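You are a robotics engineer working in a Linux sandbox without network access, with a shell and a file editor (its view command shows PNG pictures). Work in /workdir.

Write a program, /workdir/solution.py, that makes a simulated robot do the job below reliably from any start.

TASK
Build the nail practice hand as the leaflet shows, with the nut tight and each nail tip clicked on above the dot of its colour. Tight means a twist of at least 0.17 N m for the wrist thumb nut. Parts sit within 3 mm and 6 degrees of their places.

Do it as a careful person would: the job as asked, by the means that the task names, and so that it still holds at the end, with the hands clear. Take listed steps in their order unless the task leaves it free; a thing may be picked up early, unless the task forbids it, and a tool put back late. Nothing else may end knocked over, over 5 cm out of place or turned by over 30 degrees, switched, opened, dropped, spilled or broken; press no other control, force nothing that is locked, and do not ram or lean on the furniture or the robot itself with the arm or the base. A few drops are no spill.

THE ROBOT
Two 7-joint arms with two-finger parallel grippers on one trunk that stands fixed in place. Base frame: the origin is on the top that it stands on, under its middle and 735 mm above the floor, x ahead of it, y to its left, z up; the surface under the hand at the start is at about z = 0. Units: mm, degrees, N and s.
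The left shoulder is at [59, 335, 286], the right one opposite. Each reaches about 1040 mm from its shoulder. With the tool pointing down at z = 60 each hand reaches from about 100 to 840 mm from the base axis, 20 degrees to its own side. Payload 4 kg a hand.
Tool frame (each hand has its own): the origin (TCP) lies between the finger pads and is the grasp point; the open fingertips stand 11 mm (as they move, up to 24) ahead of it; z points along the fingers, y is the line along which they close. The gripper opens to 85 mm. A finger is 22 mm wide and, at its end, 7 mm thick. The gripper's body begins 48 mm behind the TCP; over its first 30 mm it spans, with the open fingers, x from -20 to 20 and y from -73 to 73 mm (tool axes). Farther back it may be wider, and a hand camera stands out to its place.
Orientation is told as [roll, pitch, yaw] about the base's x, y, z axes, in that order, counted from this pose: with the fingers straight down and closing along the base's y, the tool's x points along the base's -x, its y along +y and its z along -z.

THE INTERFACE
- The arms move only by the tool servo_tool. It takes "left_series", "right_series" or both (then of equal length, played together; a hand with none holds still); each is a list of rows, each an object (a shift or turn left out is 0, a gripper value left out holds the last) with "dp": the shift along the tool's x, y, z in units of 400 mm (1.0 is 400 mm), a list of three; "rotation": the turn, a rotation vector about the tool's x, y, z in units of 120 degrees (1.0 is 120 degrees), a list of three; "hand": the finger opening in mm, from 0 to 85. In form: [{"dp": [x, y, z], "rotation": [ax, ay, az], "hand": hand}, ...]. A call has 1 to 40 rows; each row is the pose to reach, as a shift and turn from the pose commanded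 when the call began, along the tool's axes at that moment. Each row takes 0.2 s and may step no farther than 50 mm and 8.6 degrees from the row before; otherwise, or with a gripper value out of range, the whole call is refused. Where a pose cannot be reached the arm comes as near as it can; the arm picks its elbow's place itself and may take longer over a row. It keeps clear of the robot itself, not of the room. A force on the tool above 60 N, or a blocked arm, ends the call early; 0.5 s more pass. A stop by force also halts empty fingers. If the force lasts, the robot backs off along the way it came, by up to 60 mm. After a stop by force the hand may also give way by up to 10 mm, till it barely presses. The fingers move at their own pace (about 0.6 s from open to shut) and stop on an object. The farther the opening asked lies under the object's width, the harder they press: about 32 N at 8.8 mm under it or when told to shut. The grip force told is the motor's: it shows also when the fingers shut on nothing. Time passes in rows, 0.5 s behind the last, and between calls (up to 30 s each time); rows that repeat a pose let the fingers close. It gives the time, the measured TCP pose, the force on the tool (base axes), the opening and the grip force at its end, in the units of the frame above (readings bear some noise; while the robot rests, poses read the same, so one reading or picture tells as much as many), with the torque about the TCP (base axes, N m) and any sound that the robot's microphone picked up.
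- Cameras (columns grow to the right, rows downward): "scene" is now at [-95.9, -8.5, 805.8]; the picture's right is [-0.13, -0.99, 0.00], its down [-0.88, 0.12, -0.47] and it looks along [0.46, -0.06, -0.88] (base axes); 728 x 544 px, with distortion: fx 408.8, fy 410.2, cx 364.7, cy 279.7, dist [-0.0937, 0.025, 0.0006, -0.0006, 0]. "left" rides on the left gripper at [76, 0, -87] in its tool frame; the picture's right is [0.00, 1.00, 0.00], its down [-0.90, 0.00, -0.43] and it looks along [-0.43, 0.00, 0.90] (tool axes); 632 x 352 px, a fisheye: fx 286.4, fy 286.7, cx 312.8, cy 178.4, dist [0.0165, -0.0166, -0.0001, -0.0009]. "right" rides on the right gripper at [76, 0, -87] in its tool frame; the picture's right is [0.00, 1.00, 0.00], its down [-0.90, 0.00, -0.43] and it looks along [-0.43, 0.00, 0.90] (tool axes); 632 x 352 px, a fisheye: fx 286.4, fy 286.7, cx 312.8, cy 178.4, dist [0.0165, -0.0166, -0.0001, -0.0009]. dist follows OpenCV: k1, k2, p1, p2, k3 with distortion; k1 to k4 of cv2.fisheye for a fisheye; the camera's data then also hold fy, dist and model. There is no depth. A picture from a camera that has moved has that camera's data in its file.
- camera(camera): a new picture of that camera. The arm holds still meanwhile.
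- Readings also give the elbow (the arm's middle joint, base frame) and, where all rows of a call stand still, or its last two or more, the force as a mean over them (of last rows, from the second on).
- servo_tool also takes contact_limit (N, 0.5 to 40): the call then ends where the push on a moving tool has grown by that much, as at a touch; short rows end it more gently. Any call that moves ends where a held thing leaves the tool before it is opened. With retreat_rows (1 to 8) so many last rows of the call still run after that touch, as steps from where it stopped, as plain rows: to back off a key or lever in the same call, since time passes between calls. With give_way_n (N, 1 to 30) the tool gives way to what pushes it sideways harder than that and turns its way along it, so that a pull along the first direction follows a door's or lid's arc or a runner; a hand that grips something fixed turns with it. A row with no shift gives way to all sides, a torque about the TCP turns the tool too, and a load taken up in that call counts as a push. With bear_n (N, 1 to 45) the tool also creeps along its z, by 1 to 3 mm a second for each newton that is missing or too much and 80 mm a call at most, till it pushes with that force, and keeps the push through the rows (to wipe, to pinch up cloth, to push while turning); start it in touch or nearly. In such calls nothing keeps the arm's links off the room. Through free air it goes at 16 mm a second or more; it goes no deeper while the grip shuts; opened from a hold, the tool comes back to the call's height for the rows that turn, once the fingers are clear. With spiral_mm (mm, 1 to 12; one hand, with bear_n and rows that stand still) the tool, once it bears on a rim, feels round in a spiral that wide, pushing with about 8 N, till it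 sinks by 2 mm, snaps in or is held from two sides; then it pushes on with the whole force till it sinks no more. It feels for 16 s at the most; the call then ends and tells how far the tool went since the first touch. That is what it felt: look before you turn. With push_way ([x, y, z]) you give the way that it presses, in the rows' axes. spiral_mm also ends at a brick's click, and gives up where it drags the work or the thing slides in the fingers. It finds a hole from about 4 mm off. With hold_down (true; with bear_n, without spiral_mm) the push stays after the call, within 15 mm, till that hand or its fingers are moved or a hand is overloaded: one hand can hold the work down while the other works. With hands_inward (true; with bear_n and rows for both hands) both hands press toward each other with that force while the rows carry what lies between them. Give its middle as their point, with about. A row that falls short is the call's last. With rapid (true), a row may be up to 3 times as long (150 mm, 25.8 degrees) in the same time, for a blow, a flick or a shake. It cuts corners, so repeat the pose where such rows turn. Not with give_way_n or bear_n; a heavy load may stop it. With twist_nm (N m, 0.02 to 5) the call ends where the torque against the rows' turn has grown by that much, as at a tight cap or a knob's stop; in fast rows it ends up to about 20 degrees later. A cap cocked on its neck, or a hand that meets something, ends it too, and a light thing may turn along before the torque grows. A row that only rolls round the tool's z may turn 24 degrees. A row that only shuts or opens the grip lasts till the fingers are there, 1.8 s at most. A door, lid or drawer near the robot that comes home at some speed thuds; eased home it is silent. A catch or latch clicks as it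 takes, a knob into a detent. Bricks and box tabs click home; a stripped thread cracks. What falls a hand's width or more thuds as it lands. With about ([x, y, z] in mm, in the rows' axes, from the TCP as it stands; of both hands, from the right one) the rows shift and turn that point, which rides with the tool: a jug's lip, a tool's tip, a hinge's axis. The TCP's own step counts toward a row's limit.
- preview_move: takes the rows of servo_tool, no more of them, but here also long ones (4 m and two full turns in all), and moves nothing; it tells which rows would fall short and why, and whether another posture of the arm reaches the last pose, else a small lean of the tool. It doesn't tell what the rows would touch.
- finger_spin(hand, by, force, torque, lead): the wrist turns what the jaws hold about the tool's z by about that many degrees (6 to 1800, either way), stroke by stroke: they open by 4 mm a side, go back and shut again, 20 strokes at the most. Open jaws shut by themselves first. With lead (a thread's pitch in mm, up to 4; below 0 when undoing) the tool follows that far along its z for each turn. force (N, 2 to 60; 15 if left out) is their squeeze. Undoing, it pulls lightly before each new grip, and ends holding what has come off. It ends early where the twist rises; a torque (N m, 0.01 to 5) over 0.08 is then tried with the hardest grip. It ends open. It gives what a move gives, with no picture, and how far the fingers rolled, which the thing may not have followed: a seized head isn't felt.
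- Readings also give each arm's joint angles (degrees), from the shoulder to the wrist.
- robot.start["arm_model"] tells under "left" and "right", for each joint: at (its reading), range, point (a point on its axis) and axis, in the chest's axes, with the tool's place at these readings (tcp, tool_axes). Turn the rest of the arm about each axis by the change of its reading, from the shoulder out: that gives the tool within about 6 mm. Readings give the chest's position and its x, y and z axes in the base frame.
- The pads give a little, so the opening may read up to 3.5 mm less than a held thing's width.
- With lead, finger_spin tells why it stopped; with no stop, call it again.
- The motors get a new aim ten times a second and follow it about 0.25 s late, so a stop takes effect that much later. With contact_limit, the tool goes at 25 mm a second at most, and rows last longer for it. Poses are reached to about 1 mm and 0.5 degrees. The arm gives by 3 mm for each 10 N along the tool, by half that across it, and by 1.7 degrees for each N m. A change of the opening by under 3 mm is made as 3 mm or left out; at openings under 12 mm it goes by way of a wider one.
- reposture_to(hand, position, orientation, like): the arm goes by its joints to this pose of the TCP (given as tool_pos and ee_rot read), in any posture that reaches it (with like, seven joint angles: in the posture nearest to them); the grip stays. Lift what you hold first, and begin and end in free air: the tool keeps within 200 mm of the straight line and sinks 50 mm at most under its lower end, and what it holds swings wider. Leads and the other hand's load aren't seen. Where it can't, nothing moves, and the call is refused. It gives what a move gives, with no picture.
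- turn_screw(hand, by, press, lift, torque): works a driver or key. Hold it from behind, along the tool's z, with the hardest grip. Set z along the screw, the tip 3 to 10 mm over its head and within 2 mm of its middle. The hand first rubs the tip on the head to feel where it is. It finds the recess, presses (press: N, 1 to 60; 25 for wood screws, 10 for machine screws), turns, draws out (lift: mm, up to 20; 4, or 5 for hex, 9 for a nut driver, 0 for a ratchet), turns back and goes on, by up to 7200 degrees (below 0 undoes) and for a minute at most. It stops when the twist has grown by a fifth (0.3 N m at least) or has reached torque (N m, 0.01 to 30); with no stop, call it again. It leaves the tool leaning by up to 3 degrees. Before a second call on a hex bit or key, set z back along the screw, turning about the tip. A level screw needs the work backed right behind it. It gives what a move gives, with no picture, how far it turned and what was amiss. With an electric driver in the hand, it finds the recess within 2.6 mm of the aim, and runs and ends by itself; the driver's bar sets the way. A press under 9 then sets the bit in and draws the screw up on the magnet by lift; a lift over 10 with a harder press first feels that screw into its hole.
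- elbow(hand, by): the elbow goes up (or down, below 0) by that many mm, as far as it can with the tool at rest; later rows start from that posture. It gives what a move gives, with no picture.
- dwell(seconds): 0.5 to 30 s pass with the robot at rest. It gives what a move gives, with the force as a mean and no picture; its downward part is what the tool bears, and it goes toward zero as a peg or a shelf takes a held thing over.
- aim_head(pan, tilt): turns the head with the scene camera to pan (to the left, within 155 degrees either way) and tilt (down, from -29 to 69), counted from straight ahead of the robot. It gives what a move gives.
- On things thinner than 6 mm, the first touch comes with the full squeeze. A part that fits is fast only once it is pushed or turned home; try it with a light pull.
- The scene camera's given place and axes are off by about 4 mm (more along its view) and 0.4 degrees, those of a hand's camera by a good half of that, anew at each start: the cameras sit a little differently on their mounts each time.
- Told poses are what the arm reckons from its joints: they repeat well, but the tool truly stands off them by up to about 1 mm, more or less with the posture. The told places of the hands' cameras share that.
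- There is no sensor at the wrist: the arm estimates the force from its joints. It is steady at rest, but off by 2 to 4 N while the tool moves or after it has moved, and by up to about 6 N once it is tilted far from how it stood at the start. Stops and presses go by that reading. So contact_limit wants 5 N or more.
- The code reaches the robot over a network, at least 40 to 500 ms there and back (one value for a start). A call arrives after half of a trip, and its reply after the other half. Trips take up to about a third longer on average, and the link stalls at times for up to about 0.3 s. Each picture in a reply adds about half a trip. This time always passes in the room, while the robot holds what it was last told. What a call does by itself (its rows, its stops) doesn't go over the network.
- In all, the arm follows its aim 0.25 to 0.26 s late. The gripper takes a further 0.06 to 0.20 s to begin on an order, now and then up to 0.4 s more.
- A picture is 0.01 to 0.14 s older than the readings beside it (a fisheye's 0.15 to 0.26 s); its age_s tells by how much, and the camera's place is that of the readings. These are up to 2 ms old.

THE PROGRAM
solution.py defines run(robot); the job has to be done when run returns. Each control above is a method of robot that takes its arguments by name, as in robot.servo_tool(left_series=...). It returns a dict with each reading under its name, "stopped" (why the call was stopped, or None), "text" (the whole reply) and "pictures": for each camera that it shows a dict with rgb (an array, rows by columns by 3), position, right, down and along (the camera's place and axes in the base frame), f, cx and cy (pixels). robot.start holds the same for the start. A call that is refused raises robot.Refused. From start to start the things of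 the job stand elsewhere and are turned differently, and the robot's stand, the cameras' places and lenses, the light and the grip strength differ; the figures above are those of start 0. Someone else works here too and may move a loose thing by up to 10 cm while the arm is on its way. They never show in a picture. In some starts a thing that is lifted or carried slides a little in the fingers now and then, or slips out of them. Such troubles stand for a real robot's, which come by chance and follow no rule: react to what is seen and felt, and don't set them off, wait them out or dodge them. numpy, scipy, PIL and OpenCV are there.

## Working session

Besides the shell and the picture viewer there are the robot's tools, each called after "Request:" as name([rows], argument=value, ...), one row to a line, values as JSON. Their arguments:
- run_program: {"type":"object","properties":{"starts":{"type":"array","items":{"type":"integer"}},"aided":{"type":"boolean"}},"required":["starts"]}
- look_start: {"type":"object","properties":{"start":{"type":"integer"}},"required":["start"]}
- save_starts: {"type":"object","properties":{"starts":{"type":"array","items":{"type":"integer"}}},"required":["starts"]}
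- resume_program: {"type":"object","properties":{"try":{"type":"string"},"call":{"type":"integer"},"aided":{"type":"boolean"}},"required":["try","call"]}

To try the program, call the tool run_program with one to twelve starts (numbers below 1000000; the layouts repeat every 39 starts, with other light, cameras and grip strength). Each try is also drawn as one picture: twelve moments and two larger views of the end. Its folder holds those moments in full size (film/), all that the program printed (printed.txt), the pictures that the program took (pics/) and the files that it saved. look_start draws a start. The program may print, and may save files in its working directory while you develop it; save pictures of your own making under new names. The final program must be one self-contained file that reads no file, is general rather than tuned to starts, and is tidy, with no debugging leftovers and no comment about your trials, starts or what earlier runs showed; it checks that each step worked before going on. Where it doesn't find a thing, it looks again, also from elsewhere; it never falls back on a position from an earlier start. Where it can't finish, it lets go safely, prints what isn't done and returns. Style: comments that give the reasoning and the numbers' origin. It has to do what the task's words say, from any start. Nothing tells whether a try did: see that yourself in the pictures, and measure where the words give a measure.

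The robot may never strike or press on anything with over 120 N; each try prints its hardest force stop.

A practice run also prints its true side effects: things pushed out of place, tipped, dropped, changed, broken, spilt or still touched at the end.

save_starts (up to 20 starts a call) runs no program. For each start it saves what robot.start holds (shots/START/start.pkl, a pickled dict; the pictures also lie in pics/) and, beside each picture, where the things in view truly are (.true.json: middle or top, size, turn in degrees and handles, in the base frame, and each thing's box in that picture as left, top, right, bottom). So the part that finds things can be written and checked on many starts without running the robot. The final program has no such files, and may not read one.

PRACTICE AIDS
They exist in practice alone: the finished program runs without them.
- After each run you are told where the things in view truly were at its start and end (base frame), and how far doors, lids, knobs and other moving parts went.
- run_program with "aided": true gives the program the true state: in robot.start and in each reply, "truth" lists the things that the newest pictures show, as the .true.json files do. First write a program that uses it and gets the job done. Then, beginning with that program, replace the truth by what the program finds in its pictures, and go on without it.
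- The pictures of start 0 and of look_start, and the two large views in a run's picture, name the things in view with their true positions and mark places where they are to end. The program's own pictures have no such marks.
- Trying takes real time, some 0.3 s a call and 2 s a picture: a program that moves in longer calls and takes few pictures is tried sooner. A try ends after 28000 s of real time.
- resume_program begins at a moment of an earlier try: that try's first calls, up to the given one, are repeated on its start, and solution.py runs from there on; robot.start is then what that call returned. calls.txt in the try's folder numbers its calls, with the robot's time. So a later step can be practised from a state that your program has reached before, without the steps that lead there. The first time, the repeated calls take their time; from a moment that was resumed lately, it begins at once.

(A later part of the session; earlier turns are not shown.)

```bash
cd /workdir; cat src/70_skills.py src/75_mount.py
```

```text
# --------------------------------------------------------------------------
# Handling the loose parts
# --------------------------------------------------------------------------
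HOVER = 40.0  # over a hold: the pads clear the parts, and the camera still sees them large


def measure_lying(cell, part, pictures):
    """Measure a loose part from close by; what turns out to be something else is struck off the list."""
    guess = levelled(part.pose, cell.ground(part.pose.p))
    pictures = cell.masked(pictures, guess.p, part)
    found = fit_lying(pictures, part.kind, guess)
    if part.kind in TIPS and part.either_way:
        turned = fit_lying(pictures, part.kind, levelled(found.pose, guess.p[2]) * HALF_TURN)
        print(f"  ways {merit(found):.3f} {merit(turned):.3f}")  # DEV
        found = turned if merit(turned) > merit(found) + 0.02 else found
    print("  located", part.kind, show(found.pose), f"{found.match:.2f} {found.seen:.2f} {found.scatter:.2f}", tru(part.kind, part.pose.p))  # DEV
    if found.match < least_match(part.kind, 0) - 0.15:
        cell.forget(part, mirage=True)
        raise Outdated(f"the {part.kind} is not where it was")
    part.pose, part.score = levelled(found.pose), found.match
    if part.kind in TIPS:
        gaps = colour_gaps(tip_colour(pictures[0], part.pose))
        likeliest = min((kind for kind in TIPS if kind in cell.wanted()), key=gaps.get)
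        print("  colour", {k: round(float(v), 1) for k, v in gaps.items() if v < 2})  # DEV
        if gaps[likeliest] < gaps[part.kind] - 0.5:
            part.kind = likeliest
            raise Outdated(f"seen from close by, this is the {likeliest}")


def locate(cell, part, hold, opening):
    """Measure a loose part and what lies round it, and end hovering over the hold."""
    planned = part.pose
    pictures = cell.two_views(hold.arm, (planned * hold.tool).raised(HOVER), planned.out(points_of(part.kind)), opening)
    take_stock(cell, pictures[0], but=part)
    measure_lying(cell, part, pictures)
    if differ(planned, part.pose, 4, 8):
        raise Outdated(f"the {part.kind} lies otherwise than planned for")


def lower(arm, goal, limit=8.0):
    """Go down to the goal till something is met. Gives the height left to go."""
    if arm.aim.p[2] - goal.p[2] > 22:
        arm.line(goal.raised(16), contact_limit=limit + 6, step=20.0)
    if arm.pose.p[2] - goal.p[2] < 22:
        arm.line(goal, step=4.0, rest=1, contact_limit=limit)
    return arm.pose.p[2] - goal.p[2]


def withdraw(arm, height=HOVER):
    arm.line(arm.pose.raised(height), rest=1, step=15.0)


def roomy_opening(cell, part, pose, hold):
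    """As wide as the things round the part allow."""
    play = next((play for play in (14, 10) if jaw_gap(cell, part, pose * hold.tool, hold.width, play) > 1.5), 6)
    return min(hold.width + play, WIDE_OPEN)


def pick(cell, part, hold):
    """Take a part in one hand, and measure how it sits there."""
    arm = hold.arm
    locate(cell, part, hold, roomy_opening(cell, part, part.pose, hold))
    if not usable(cell, part, part.pose, [hold], margin=0.2):
        raise Outdated(f"there is no room for the jaws beside the {part.kind}")
    arm.set_jaws(roomy_opening(cell, part, part.pose, hold))
    tool = part.pose * hold.tool
    if lower(arm, tool) > 1.5:
        raise Trouble(f"the jaws don't get down beside the {part.kind}")
    print("  at grip", tool.step_to(arm.pose), arm.force)  # DEV
    arm.follow([arm.aim] * 3, opening=max(hold.width - 15, 0), pressing=True)  # 9 mm under it gives the full grip
    if abs(arm.opening - hold.width) > 2.5:
        cell.forget(part, mirage=True)
        raise Trouble(f"the jaws closed to {arm.opening} mm on the {part.kind}")
    # Closing shifts and turns the part only toward the middle between the jaws.
    found = cell.measure([cell.photo(arm)], part, part.pose, [0.5, 2, 0.05, 0.05, 0.05, 4], 3, axes=turn_z(arm.pose.yaw))
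    print("  gripped", arm.opening, arm.reading("gripper_force"), part.pose.step_to(found.pose), f"{found.match:.2f}")  # DEV
    cell.forget(part)
    arm.taken_from, arm.grip = part.pose, arm.opening
    arm.held, part.pose = part, arm.pose.inverse() * found.pose
    arm.line(arm.aim.raised(HOVER), step=12.0)


def in_hand(arm, picture):
    """Measure the held part anew: it may have slid along the pads, or swung between them. Gives the match."""
    part, solids = arm.held, SHAPES[arm.held.kind]
    picture, guess, axes = picture.without(solids), arm.pose * part.pose, turn_z(arm.pose.yaw)
    found = fit([picture], solids, guess, [0.4, 0.6, 0.2, 0.5, 1.0, 1.0], reach=2, axes=axes)
    slid = fit([picture], solids, guess, [5, 1, 2, 1, 8, 2], reach=8, axes=axes)
    slid = fit([picture], solids, slid.pose, [2, 1, 1, 1, 4, 1], reach=2.5, axes=axes)
    for f in (found, slid): d = guess.step_to(f.pose); print("  in hand", d[:3] @ axes, d[3:] @ axes, f"{f.match:.2f} {f.seen:.2f} {f.scatter:.2f}", show(f.pose), tru(part.kind, guess.p))  # DEV
    if slid.match > found.match + 0.12:
        found = slid
    part.pose = arm.pose.inverse() * found.pose
    return found.match


def let_go(arm, play):
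    """Take off any push, then open the jaws a little. Gives the part, with its pose in the base frame."""
    part, tool = arm.held, arm.pose
    if np.linalg.norm(arm.aim.p - tool.p) > 2:
        arm.line(tool, rest=1, pressing=True)
    arm.held, part.pose = None, tool * part.pose
    arm.follow([tool] * 3, opening=min(arm.grip + play, WIDE_OPEN), pressing=True)
    return part


def put_down(cell, arm, pose):
    cell.go(arm, pose.raised(HOVER) * arm.held.pose.inverse())
    in_hand(arm, cell.photo(arm))
    lower(arm, pose.raised(-1.5) * arm.held.pose.inverse(), limit=6.0)
    part = let_go(arm, 8.0)
    part.pose = levelled(part.pose, pose.p[2])
    cell.loose.append(part)
    withdraw(arm)


def slide(cell, part, hold, goal):
    """Slide a part by pressing on it: the pads hold on it better than it does on the ground."""
    arm = hold.arm
    locate(cell, part, hold, hold.width)
    start, top = part.pose, part.pose * hold.tool
    free = arm.force  # DEV
    if lower(arm, top.raised(3)) > 2:
        raise Trouble(f"the jaws meet something over the {part.kind}")
    arm.line(top.raised(-3 if part.kind in TIPS else -4), step=2.0, rest=2, pressing=True)  # the arm gives: 5 to 12 N
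    print("  pressed", top.step_to(arm.pose), arm.force - free)  # DEV
    pressed, goal = start.inverse() * arm.aim, levelled(goal, start.p[2])
    arm.follow([pose * pressed for pose in between(start, goal, 6.0, 3.5, most=38) + [goal] * 2], pressing=True)
    print("  slid", start.step_to(goal), arm.force - free)  # DEV
    part.pose, part.score = goal, 0.5  # it may have lagged, so any sighting counts more
    withdraw(arm)
    take_stock(cell, cell.photo(arm))


class Clamp:
    """The back between both hands. `frame` is the pose that they are told to hold it at."""

    def __init__(self, cell, part, holds):
        self.cell, self.part, self.holds, self.frame = cell, part, holds, part.pose
        self.arms = [hold.arm for hold in holds]
        middles = [hold.tool.out((0, 0, fingertip_reach(hold.width))) * (1, 1, 0) for hold in holds]
        inward = (middles[1] - middles[0]) / np.linalg.norm(middles[1] - middles[0])
        self.inward, self.gap = [inward, -inward], CLAMP_PLAY
        self.unloaded = None  # the force readings before the hands close in

    def tools(self, frame, gap):
        return [frame * hold.tool.shifted(-gap * way) for hold, way in zip(self.holds, self.inward)]

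    def move(self, frame, gap=None, step=12.0, **options):
        frames = between(self.frame, frame, step, 3.0)
        stages = list(zip(frames, np.linspace(self.gap, self.gap if gap is None else gap, len(frames) + 1)[1:]))
        for k in range(0, len(stages), 30):
            self.frame, self.gap = stages[k:k + 30][-1]
            rows = [self.tools(*stage) for stage in stages[k:k + 30]] + [self.tools(self.frame, self.gap)] * 3
            series = {f"{arm.side}_series": arm.rows(poses) for arm, poses in zip(self.arms, zip(*rows))}
            stopped = self.cell.call("servo_tool", **series, **options)["stopped"]
            for arm, tool in zip(self.arms, rows[-1]):
                arm.aim = arm.pose if stopped else tool
            if stopped:
                raise Trouble(f"the hands were stopped round the back: {stopped}")
        print("  clamp", show(frame), round(self.gap, 1), *[(arm.aim.step_to(arm.pose), arm.force) for arm in self.arms])  # DEV

    def squeeze(self):
        return np.mean([(unloaded - arm.force) @ (self.frame.R @ way)
                        for arm, unloaded, way in zip(self.arms, self.unloaded, self.inward)])

    def take(self):
        (lead, mate), cell, part = self.arms, self.cell, self.part
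        locate(cell, part, self.holds[0], CLAMP_OPENING)
        if not all(usable(cell, part, part.pose, [hold], play=0, margin=2.0) for hold in self.holds):
            raise Outdated("there is no room for the jaws beside the back")
        self.frame = part.pose.raised(HOVER)
        near, far = self.tools(self.frame, self.gap)
        lead.line(near)
        mate.travel(self.tools(self.frame.raised(25), 30.0)[1], CLAMP_OPENING)
        mate.line(far)
        self.move(part.pose.raised(14))
        self.move(part.pose, step=4.0, contact_limit=10)
        self.unloaded = [arm.force for arm in self.arms]
        for gap in (-3.0, -6.0, -8.0, -10.0):  # the arms give by about half a millimetre a newton
            self.move(self.frame, gap=gap)
            print("  squeeze", round(self.squeeze(), 1))  # DEV
            if self.squeeze() > 13:
                break
        found = cell.measure([cell.photo(lead)], part, part.pose, level_spread(2, height=0.05, turn=3), reach=4)
        print("  clamped", part.pose.step_to(found.pose), f"{found.match:.2f} {found.seen:.2f}")  # DEV
        if self.squeeze() < 6 or found.match < 0.45:
            self.open()
            raise Trouble("the hands get no hold of the back")
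        cell.forget(part)
        lead.held, lead.grip, part.pose = part, 0.0, lead.pose.inverse() * found.pose

    def carry(self, goal):
        """To over the goal, by way of the carrying height."""
        path = carry_poses(self.frame, goal)
        self.move(path[0])
        self.sight()
        self.move(path[-1])

    def sight(self):
        """(true pose of the back, picture)."""
        lead, solids = self.arms[0], SHAPES["back"]
        picture, guess = self.cell.photo(lead), lead.pose * self.part.pose
        found = fit([picture.without(solids)], solids, guess, [2, 2, 2, 2, 2, 2], reach=5)
        print("  back", guess.step_to(found.pose), f"{found.match:.2f} {found.seen:.2f} squeeze {self.squeeze():.0f}", show(found.pose), tru("back", found.pose.p))  # DEV
        if found.match < 0.4 or found.pose.tilt > 12:
            raise Trouble("the back has slipped between the hands")
        self.part.pose = lead.pose.inverse() * found.pose
        return found.pose, picture

    def put_back(self, place):
        path = carry_poses(self.frame, place)
        try:
            for pose in (path[0], path[-1], place.raised(3)):
                self.move(pose)
        finally:
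            self.open()

    def open(self):
        self.arms[0].held = None
        self.move(self.frame, gap=CLAMP_PLAY)
        self.move(self.frame.raised(50))


# --------------------------------------------------------------------------
# Putting the parts on
# --------------------------------------------------------------------------
NUT_LEAD_IN = 6.5  # a nut that is only set on the stud stands this much over its seat
NUT_TWIST = 0.24  # N m: the 0.17 asked for, and room for the error of the wrist's estimate


def seats_for(tips):
    """All seats in the leaflet's order; `tips` are the kinds of tip from the thumb to the little finger."""
    holes, middle = np.c_[PIN_HOLES[::-1], (0, 0)], np.zeros((1, 3))
    palm = Seat("palm", PALM_ON_REST, None, holes, STUD_TOP - REST_TOP)
    fingers = [Seat(kind, PALM_ON_REST * flat(*peg, LEDGE, direction) * flat(*-ring_of(kind)), palm,
                    np.array([ring_of(kind), tenon_of(kind)]), PEG_TOP - LEDGE) for kind, peg, direction, _ in DIGITS]
    back = Seat("back", PALM_ON_REST.raised(BLOCK_TOP), None, holes, STUD_TOP - REST_TOP - BLOCK_TOP)
    nut = Seat("nut", back.pose * flat(*PIN_HOLES[1], BACK_TOP), back, middle, back.depth - BACK_TOP)
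    nails = [Seat(tip, finger.pose * flat(0, tenon_of(finger.kind)[1] - SOCKET, NAIL_BED), finger, middle, 3.0)
             for tip, finger in zip(tips, fingers)]
    # The jaws need room beside a finger, so those that have the least between their neighbours go first.
    return [palm, *(fingers[k] for k in (4, 1, 0, 3, 2)), back, nut, *nails]


def sight_seat(cell, arm, hover, seat):
    """(true pose of the seat, last picture). The hand ends at `hover`."""
    pictures = cell.two_views(arm, hover, (cell.rest * seat.pose).out(seat.focus))
    rest = cell.confirm_rest(pictures)
    target = rest * seat.pose
    if seat.base:  # on their pins and in their cradles the parts have about a millimetre of play
        base, anchor = rest * seat.base.pose, target.out(seat.focus[0])
        found = cell.measure(pictures, seat.base, base, level_spread(1.5, turn=2.0), reach=4)
        print("  base", seat.base.kind, base.step_to(found.pose), f"{found.match:.2f} {found.seen:.2f}", tru(seat.base.kind, base.p), show(found.pose))  # DEV
        if found.match < 0.35:
            raise Trouble(f"the {seat.base.kind} is not in its place")
        target = target.shifted(found.pose.out(base.into(anchor)) - anchor)
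    return target, pictures[-1]


def aim_at(cell, arm, seat):
    """Hover over the seat, and find the tool pose that puts the held part there."""
    target = cell.rest * seat.pose
    target, picture = sight_seat(cell, arm, levelled(target, CARRY_HEIGHT) * arm.held.pose.inverse(), seat)
    if in_hand(arm, picture) < 0.3:
        raise Trouble(f"the {seat.kind} has shifted in the jaws")
    return target * arm.held.pose.inverse()


def offsets_round(radius):
    """Sideways offsets to try in turn when a part misses its peg."""
    return [np.zeros(3)] + [radius * ring * toward(angle + 45 * ring) for ring in (1, 2) for angle in (0, 180, 90, 270)]


def set_on(cell, arm, seat):
    """Lower the held part onto its pins, peg or stud, and let go."""
    proud = NUT_LEAD_IN + 1 if seat.kind == "nut" else 0.0
    for offset in [np.zeros(3)] + offsets_round(1.1):
        tool = aim_at(cell, arm, seat).shifted(offset)
        arm.line(tool.raised(seat.depth + 4), rest=1)
        free = arm.force  # DEV
        short = lower(arm, tool.raised(proud - 2.5)) - 2.5
        print("  down", round(short, 1), tool.step_to(arm.pose), arm.force - free, arm.reading("ft_torque"))  # DEV
        if short < 1.8:
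            let_go(arm, 7.0)
            return withdraw(arm)
        arm.line(arm.aim.raised(seat.depth + 6))
    raise Trouble(f"the {seat.kind} doesn't go on")


def set_on_back(cell, part, holds, seat):
    """Carry the back with both hands, and steer it down over the stud and the guide pin by sight."""
    clamp = Clamp(cell, part, holds)
    hover = carry_poses(part.pose, cell.rest * seat.pose)[-1] * holds[0].tool
    target = sight_seat(cell, holds[0].arm, hover, seat)[0]  # first, for the back will hide the pins
    clamp.take()
    start = clamp.frame

    def steer(height, offset):
        """Gives how much higher the back ends than it should."""
        clamp.move(levelled(target.shifted(offset), height) * clamp.sight()[0].inverse() * clamp.frame, step=3.0)
        return clamp.sight()[0].p[2] - height

    try:
        clamp.carry(target)
        cell.confirm_rest([clamp.sight()[1]])
        for offset in offsets_round(1.3)[:5]:
            steer(CARRY_HEIGHT - 4, offset)
            # The jaws end level with the back's underside, so it drops the last 4 mm onto the palm.
            if all(steer(height, offset) < 3.5 for height in (STUD_TOP - 7, GUIDE_TOP - 5)):
                return clamp.open()
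            clamp.move(clamp.frame.raised(CARRY_HEIGHT - clamp.frame.p[2]), step=6.0)
        raise Trouble("the back doesn't go onto its pins")
    except Trouble:
        clamp.put_back(start)
        raise


def push(cell, arm, unloaded, force):
    """Push straight down till the force is reached or a snap is heard."""
    snaps = cell.snaps
    for _ in range(14):
        missing = force - (arm.force - unloaded)[2]
        if cell.snaps > snaps or missing < 2:
            break
        arm.line(arm.aim.raised(-np.clip(missing / 3.3, 1.5, 4)), step=1.5, rest=2, pressing=True)  # 3.3 N a mm at most
        print("  push", arm.pose.p, arm.force - unloaded, cell.snaps - snaps)  # DEV


def set_on_tip(cell, arm, seat):
    """Find the tenon with the tip's socket, push the tip home and let go."""
    snaps, along = cell.snaps, (cell.rest * seat.pose).R[:, 1]

    def try_at(tool, deeper_than):
        """Touch lightly, and push on if the tip sinks so deep. Gives how high it stood at the touch."""
        arm.line(arm.pose.raised(max(tool.p[2] + 7 - arm.pose.p[2], 0)))
        arm.line(tool.raised(7), rest=2)
        unloaded = arm.force
        arm.line(tool.raised(-1.5), step=2.0, rest=2, pressing=True)
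        height = arm.pose.p[2] - tool.p[2]
        print("  touch", tool.step_to(arm.pose), arm.force - unloaded, cell.snaps - snaps)  # DEV
        if height < deeper_than and cell.snaps == snaps:
            push(cell, arm, unloaded, 22.0)
        return height

    try_at(aim_at(cell, arm, seat), 2.2)  # on top of the tenon it stands about 2.5 mm high, over it 1 mm
    if cell.snaps == snaps:
        # Heights are good to a millimetre only, but their differences to much less: so feel the tenon's top first.
        withdraw(arm, 10)
        tool = aim_at(cell, arm, seat)
        deep = try_at(tool.shifted(3.5 * along), -np.inf) - 0.9
        if not any(try_at(tool.shifted(offset), deep) < deep or cell.snaps > snaps for offset in offsets_round(1.2)):
            arm.held.pose, arm.taken_from = arm.held.pose * HALF_TURN, arm.taken_from * HALF_TURN
            arm.held.either_way = False
            raise Trouble(f"the {seat.kind} finds no tenon, and may be the wrong way round")
    seat.fast = cell.snaps > snaps
    let_go(arm, 7.0)
    withdraw(arm)


def sits(cell, seat, pictures):
    """The part's true pose if it is seen at its seat, else None."""
    pose = cell.confirm_rest(pictures) * seat.pose
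    heights = (0, NUT_LEAD_IN) if seat.kind == "nut" else (0, 5) if seat.kind == "back" else (0,)
    found = best_of(cell.measure(pictures, seat, pose.raised(height), level_spread(2, 1.5, 3), reach=3) for height in heights)
    print("  sits", seat.kind, pose.step_to(found.pose), f"{found.match:.2f} {found.seen:.2f}", tru(seat.kind, found.pose.p), "wanted", show(pose))  # DEV
    return found.pose if found.match > 0.42 and not differ(found.pose, pose, 3, 6) else None


def approach_seated(cell, seat, holds, opening):
    """Hover over a part that is on its seat, with the easiest of the holds. Gives (arm, tool pose of that hold)."""
    pose = cell.rest * seat.pose
    holds = usable(cell, seat, pose, holds, margin=0.5)
    if not holds:
        raise Trouble(f"no arm gets at the {seat.kind} on the hand")
    hold = holds[0]
    pose = sits(cell, seat, cell.two_views(hold.arm, (pose * hold.tool).raised(HOVER), pose.out(seat.focus), opening))
    if pose is None:
        raise Trouble(f"the {seat.kind} is not on its seat")
    return hold.arm, levelled(pose) * hold.tool


def tighten(cell, seat):
    """Spin the nut down its 6 turns of thread, 1 mm each, till the twist is reached."""
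    arm, tool = approach_seated(cell, seat, [hold for hold in pinches(cell, "nut") if hold.mounts], 35.0)
    if lower(arm, tool) > 1.5:
        raise Trouble("the jaws don't get down beside the nut")
    for _ in range(6):
        reply = arm.command("finger_spin", by=1800, force=20, torque=NUT_TWIST, lead=1.0)
        print("  spin", arm.pose.p, arm.force, tool.p)  # DEV
        if reply["stopped"]:
            break
    arm.set_jaws(max(arm.opening, 32))
    withdraw(arm)
    pose = sits(cell, seat, [cell.photo(arm)])
    if "torque asked for" not in (reply["stopped"] or "") or pose is None or pose.p[2] > seat.pose.p[2] + 3:
        raise Trouble(f"the nut is not tight: {reply['stopped']}")


def press_home(cell, seat):
    """Press a tip that has not clicked in the jaws; a push fit takes 45 N at the most."""
    arm, tool = approach_seated(cell, seat, presses(cell, seat.kind), 0.0)
    lower(arm, tool.raised(4))
    snaps = cell.snaps
    push(cell, arm, arm.force, 46.0)
    arm.line(tool.raised(HOVER), step=10.0, rest=1)
    if cell.snaps == snaps:
        raise Trouble(f"the {seat.kind} doesn't click on")
```

```bash
cd /workdir; cat src/80_job.py src/25_parts.py
```

```text
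# --------------------------------------------------------------------------
# The job
# --------------------------------------------------------------------------
MOST_TROUBLES, MOST_ROUNDS = 7, 25  # for one part


def prepare(cell):
    """Find the large things, calibrate the hands' cameras on the rest, and read its dots."""
    for arm in cell.arms:  # nothing is known of the table yet, so go straight up first
        arm.line(arm.pose.raised(max(PARK_HEIGHT - arm.pose.p[2], 0)))
    for attempts_left in (3, 2, 1, 0):
        try:
            survey(cell)
            cell.seats = seats_for(read_dots(cell, [picture for arm in cell.arms for picture in calibrate(cell, arm)]))
            return
        except Trouble as trouble:
            if not attempts_left:
                raise
            print(f"Looking again: {trouble}.")


def next_move(cell, seat):
    """The next thing to do toward filling this seat."""
    if not cell.stock_taken:  # all parts have to be known, for the jaws must keep clear of them
        for tray in cell.trays:
            picture = cell.look_at(tray.pose.p, 270)
            if picture:
                take_stock(cell, picture)
        search(cell, KIT, (250,))
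        cell.stock_taken = True
    search(cell, [seat.kind], (250, 180))
    parts = sorted((part for part in cell.loose if part.kind == seat.kind), key=lambda part: -part.score)
    if not parts:
        cell.mirages.clear()
        raise Trouble(f"the {seat.kind} is not to be found")
    errands = [Errand(cell, part, seat.pose) for part in parts[:cell.wanted()[seat.kind]]]
    for margin in (2.0, 1.0, 0.3):
        moves = [move for errand in errands if (move := errand.next_move(margin))]
        if moves:
            return min(moves, key=lambda move: move.how != "mount")
    # Other parts may be in the way: take the nearest one elsewhere.
    place = parts[0].pose.p
    for other in sorted(cell.loose, key=lambda part: np.linalg.norm(part.pose.p - place))[1:5]:
        its_seat = next(each for each in cell.seats if each.kind == other.kind)
        if np.linalg.norm(other.pose.p - place) < 280 and (move := Errand(cell, other, its_seat.pose).stopover(1.0, place)):
            return move
    cell.forget(parts[0])
    raise Trouble(f"no arm gets hold of the {seat.kind}")


def carry_out(cell, move, seat):
    part, hold = move.part, move.holds[0]
    print(f"-- {move.how} {part.kind}", [(h.arm.side, np.round(heading_and_lean(part.pose * h.tool)).tolist()) for h in move.holds], move.goal and show(move.goal), len(REC.log))  # DEV
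    if move.how == "slide":
        return slide(cell, part, hold, move.goal)
    if part.kind == "back":
        set_on_back(cell, part, move.holds, seat)
    else:
        pick(cell, part, hold)
        if move.how == "carry":
            return put_down(cell, hold.arm, move.goal)
        (set_on_tip if part.kind in TIPS else set_on)(cell, hold.arm, seat)
    cell.built.append(seat)
    if sits(cell, seat, [cell.photo(hold.arm)]) is None:
        raise Trouble(f"the {seat.kind} is not seen on its seat")


def free_hands(cell):
    """Put back what is held, or else set it down on the spot, and lift the hands clear."""
    for arm in cell.arms:
        if arm.held:
            try:
                put_down(cell, arm, arm.taken_from)
            except Trouble as trouble:
                print(f"Letting go here: {trouble}.")
        if arm.held:
            lower(arm, arm.pose.raised(-150))
            cell.last_seen[arm.held.kind] = let_go(arm, 8.0).pose.p
        if arm.pose.p[2] - arm.hanging(arm.pose, arm.opening) < CARRY_HEIGHT:
            if arm.reading("gripper_force") > 5:
                arm.set_jaws(min(arm.opening + 8, WIDE_OPEN))
            withdraw(arm, 50)


def inspect(cell, seat):
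    """Whether the part is on its seat, seen from close by with empty hands."""
    picture = cell.look_at((cell.rest * seat.pose).p, 160)
    return picture is not None and sits(cell, seat, [picture]) is not None


def recover(cell, seat):
    """After a trouble: empty the hands, find the rest again, and see whether the part is on or not."""
    free_hands(cell)
    survey(cell)
    picture = cell.look_at(cell.rest.p + REST_TOP * UP, 230)
    if picture:
        cell.check_rest([picture])
    if seat in cell.built:
        cell.built.remove(seat)
    if inspect(cell, seat):
        cell.built.append(seat)
    else:
        seat.fast = False


def install(cell, seat):
    """Fetch a part, put it on and fasten it, however many tries that takes within reason."""
    troubles, upset = 0, False
    for arm in cell.arms:
        arm.setbacks.clear()
    for _ in range(MOST_ROUNDS):
        try:
            if upset:
                recover(cell, seat)
                upset = False
            if seat not in cell.built:
                carry_out(cell, next_move(cell, seat), seat)
            if seat in cell.built:
                if not seat.fast and seat.kind in ("nut", *TIPS):
                    (tighten if seat.kind == "nut" else press_home)(cell, seat)
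                seat.fast = True
                return
        except Outdated as news:
            print(f"Planning anew: {news}.")
        except Trouble as trouble:
            print(f"Trying again: {trouble}.")
            for arm in cell.arms:
                arm.setbacks.append(arm.aim.R)
            troubles, upset = troubles + 1, True
            if troubles == MOST_TROUBLES:
                break
    raise Trouble(f"the {seat.kind} could not be put on")


def stand_clear(cell):
    try:
        free_hands(cell)
        for arm in cell.arms:
            arm.park()
    except Trouble as trouble:
        print(f"The arms stay where they are: {trouble}.")


def run(robot):
    cell = Cell(robot)
    try:
        prepare(cell)
        for seat in cell.seats:
            print("==", seat.kind, len(REC.log))  # DEV
            try:
                install(cell, seat)
            except Trouble as trouble:
                if seat.kind not in TIPS:  # each step needs those before it; only the tips don't
                    raise
                print(f"Going on without it: {trouble}.")
                free_hands(cell)
    except Trouble as trouble:
        print(f"Stopping: {trouble}.")
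    stand_clear(cell)
    left = [seat.kind for seat in cell.seats if not seat.fast] if cell.seats else KIT
    print(f"Not done: {', '.join(left)}." if left else "The hand is built, its nut tight and all tips clicked on.")


# --------------------------------------------------------------------------
# The kit, as measured in calibrated pictures. Each frame has its origin under the part's middle;
# fingers and nail tips point along -y.
# --------------------------------------------------------------------------
SKIN, HOLE, WHITE = (1.07, -0.43, -0.43), (-0.3, -0.1, 0.0), (-0.4, 0.0, 0.7)
DARK, GREEN = (-0.1, -0.3, -0.1), (-0.6, 1.0, -0.4)

HAND_OUTLINE = np.array([
    (21.8, 52.9), (9.8, 59.0), (-14.1, 59.1), (-21.9, 57.3), (-29.8, 50.5), (-34.0, 41.8), (-38.6, 28.6),
    (-46.0, 0.1), (-48.4, -24.8), (-48.3, -40.7), (-44.7, -46.5), (-40.0, -49.8), (-20.1, -55.8), (6.9, -59.2),
    (29.9, -54.5), (36.1, -48.3), (43.3, -28.3), (49.8, -2.0), (47.9, 9.0), (39.2, 26.6), (29.4, 42.5)])
BLOCK_OUTLINE = np.vstack([HAND_OUTLINE[:8], [(-48.6, -25.8), (26.9, -25.8), (26.9, 46.6)]])
PIN_HOLES = np.array([(-8.2, -6.8), (-4.2, 33.1)])  # in palm and back alike; the second takes the stud
LEDGE, BLOCK_TOP, BACK_TOP = 12.0, 24.0, 12.0  # the fingers lie on the palm's ledge, the back on its block
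PEG_TOP, RING_TOP, NAIL_BED, TENON_TOP = 23.5, 10.0, 10.5, 12.0
RING_FROM_END, TENON_FROM_END, SOCKET = 8.2, 12.6, 4.0  # the socket lies off the tip's middle, to its blunt end

FINGER_SIZES = {"thumb": (71.0, 21.7), "finger": (89.1, 17.6), "long finger": (103.1, 17.8),
                "little finger": (75.0, 15.4)}
# From the thumb to the little finger: kind, peg on the palm, direction, dot on the rest.
DIGITS = [("thumb", (38.7, 0.1), 55.9, (85.7, 6.8)), ("finger", (26.7, -44.9), 20.9, (46.7, -81.4)),
          ("long finger", (5.7, -48.9), 5.9, (4.6, -104.7)), ("finger", (-16.3, -45.9), -9.1, (-42.1, -87.1)),
          ("little finger", (-38.3, -38.8), -26.1, (-83.0, -59.6))]
# Middle and spread of each colour's hue under all sorts of light; white has none.
HUES = {"red": (1.5, 7.5), "pink": (329.0, 25.0), "purple": (279.0, 25.0), "teal": (176.0, 20.0)}
TIPS = [f"{colour} tip" for colour in (*HUES, "white")]
KIT = ["palm", *(kind for kind, *_ in DIGITS), "back", "nut", *TIPS]

REST_SIZE, REST_TOP, GUIDE_TOP, STUD_TOP = (196.0, 232.0), 14.0, 47.0, 62.0
PALM_ON_REST = flat(-11.7, 46.5, REST_TOP)
TRAY_SIZE, TRAY_FLOOR, TRAY_RIM = (280.0, 240.0), 4.0, 9.0

# The leaflet stands like an easel. Its print, in brightness 0 to 9, in squares of 20 mm from the top down:
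LEAFLET_PRINT = """777777777777777999998 899757998778998799987 998999999999999999897 832369766897677986787
                   511268555785557866667 643487656887669866688 899978888999999988888 899757999999999856558
                   999999888996555525328 985799676673324635328 777887555875438622217 877778887999999622337"""
LEAFLET_FOOT, LEAFLET_SLOPE, LEAFLET_TOP = -96.0, 0.64, 265.0


def ring_of(kind):
    return np.array([0.0, FINGER_SIZES[kind][0] / 2 - RING_FROM_END, 0.0])


def tenon_of(kind):
    return np.array([0.0, TENON_FROM_END - FINGER_SIZES[kind][0] / 2, 0.0])


def finger_shape(kind):
    length, width = FINGER_SIZES[kind]
    ring, tenon, end = ring_of(kind)[1], tenon_of(kind)[1], -length / 2

    def section(y, breadth, height):
        return [(side * across * breadth / 2, y, up * height) for side in (1, -1)
                for across, up in ((0.87, 0.0), (1.0, 0.57), (0.68, 0.85), (0.25, 1.0))]

    knuckles = ring - 12.5 - 0.15 * length, ring + 14.2 - 0.56 * length
    return [Solid(prism(circle(0, ring, 0, 9.2), 0, RING_TOP), SKIN),
            Solid(section(ring - 6, 12.3 + 0.16 * width, 10.3) + section(knuckles[0], width, 16.3)
                  + section(knuckles[1], 0.98 * width, 16.5) + section(end + 18, 0.91 * width, 11.3), SKIN),
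            Solid(section(end + 18, 0.91 * width, 11.0) + section(end + 7, 0.86 * width, NAIL_BED)
                  + section(end + 2, 0.7 * width, 9.0) + section(end, 0.43 * width, 6.5), SKIN),
            Solid(circle(0, ring, RING_TOP, 3.3), HOLE, 2.0),
            Solid(prism(oblong(0, tenon, 5.1, 8.1), TENON_TOP - 0.5, TENON_TOP), WHITE, 2.0)]


def tip_shape(tint):
    """An egg, blunt toward the knuckle, with upright sides under a dome."""
    half = [(1.3, 12.2), (3.4, 11.5), (5.2, 9.65), (6.6, 6.1), (7.1, 1.0), (6.55, -4.05), (5.3, -8.1),
            (3.85, -10.65), (1.65, -12.2)]
    return [Solid([(side * x * across, y * along, z) for x, y in half for side in (1, -1) for across, along, z in
                   ((0.98, 0.98, 0.0), (1.0, 1.0, 4.8), (0.8, 0.88, 6.6), (0.3, 0.5, 8.0))], tint)]


def rest_shape():
    solids = [Solid(prism(oblong(0, 0, *REST_SIZE, 16), 0, REST_TOP), DARK, 0.5)]
    solids += [Solid(circle(*dot, REST_TOP, 5.0), OWN, 2.0) for *_, dot in DIGITS]
    for kind, _, direction, dot in DIGITS:  # a cradle with two cheeks lies 21 mm short of each dot
        cradle = prism(oblong(0, 21, FINGER_SIZES[kind][1] + 7, 14), REST_TOP, REST_TOP + LEDGE + 6)
        solids.append(Solid(flat(*dot, 0, direction).out(cradle)))
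    return solids + [Solid(PALM_ON_REST.out(prism(circle(*hole, 0, 3.0, 8), 0, top - REST_TOP)))
                     for hole, top in zip(PIN_HOLES, (GUIDE_TOP, STUD_TOP))]


def rim_shape():
    width, length = TRAY_SIZE
    bars = [oblong(side * (width / 2 - 2.5), 0, 5, length - 12) for side in (1, -1)]
    bars += [oblong(0, side * (length / 2 - 2.5), width - 12, 5) for side in (1, -1)]
    bars += [circle(a * (width / 2 - 8), b * (length / 2 - 8), 0, 6, 8) for a in (1, -1) for b in (1, -1)]
    return [Solid(prism(bar, 0, TRAY_RIM)) for bar in bars]


SHAPES = {
    "rest": rest_shape(),
    "rim": rim_shape(),
    "robot": [*(Solid(prism(circle(60, y, 0, 62, 12), 0, 330)) for y in (-330, 330)),  # the arms' posts and the mast
              Solid(prism(circle(0, 0, 0, 55, 12), 0, 62)), Solid(prism(oblong(10, 0, 140, 56), 60, 114))],
    **{kind: [Solid(prism(oblong(0, 0, *TRAY_SIZE, 12), 0, TRAY_RIM), tint)]
       for kind, tint in (("green tray", GREEN), ("grey tray", DARK))},
    "leaflet": [Solid([(x, y, z) for x in (-210, 210) for y, z in (
        (LEAFLET_FOOT, 0), (LEAFLET_FOOT + LEAFLET_SLOPE * LEAFLET_TOP, LEAFLET_TOP), (100, LEAFLET_TOP), (100, 0))])],
    "palm": [Solid(prism(HAND_OUTLINE, 0, LEDGE), SKIN), Solid(prism(BLOCK_OUTLINE, 0, BLOCK_TOP), SKIN),
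             *(Solid(circle(*hole, BLOCK_TOP, 3.3), HOLE, 2.0) for hole in PIN_HOLES),
             *(Solid(np.vstack([prism(circle(*peg, 0, 2.85, 12), LEDGE, PEG_TOP - 1.5),
                                circle(*peg, PEG_TOP, 1.9, 12)]), WHITE) for _, peg, *_ in DIGITS)],
    "back": [Solid(prism(HAND_OUTLINE, 0, BACK_TOP), SKIN),
             *(Solid(circle(*hole, BACK_TOP, 3.3), HOLE, 2.0) for hole in PIN_HOLES)],
    "nut": [Solid(prism(circle(0, 0, 0, 12.2), 0, 14.0), DARK), Solid(circle(0, 0, 14.0, 3.15), HOLE, 2.0)],
    **{kind: finger_shape(kind) for kind in FINGER_SIZES},
    **{kind: tip_shape(ANY if kind == "white tip" else OWN) for kind in TIPS},
}


@dataclass(eq=False)
class Part:
    kind: str
    pose: Pose  # in the base frame; of a held part in the tool's
    score: float = 1.0  # how well it matched when it was last seen
    either_way: bool = True  # a nail tip's ends are nearly alike, so a closer look may turn it round


@dataclass(eq=False)
class Seat:
    """A part's place on the hand."""
    kind: str
    pose: Pose  # in the rest's frame
    base: "Seat"  # the part that carries it; None for the rest's own pins
    focus: np.ndarray  # the points that have to be in sight for fitting it, in the part's frame
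    depth: float  # how far pin or peg enter it
    fast: bool = False  # the part is on, and tight or clicked if it has to be


def points_of(kind):
    return np.vstack([solid.points for solid in SHAPES[kind]])


@functools.cache
def footprint(kind):
    """Points round a part's outline, at a height that meets the rims and all other parts."""
    corners = points_of(kind)[:, :2]
    corners = corners[ConvexHull(corners).vertices]
    rim = np.vstack([np.linspace(a, b, int(np.linalg.norm(b - a) / 7) + 1, endpoint=False)
                     for a, b in zip(corners, np.roll(corners, -1, 0))])
    return np.c_[rim, np.full(len(rim), 4.5)]
```

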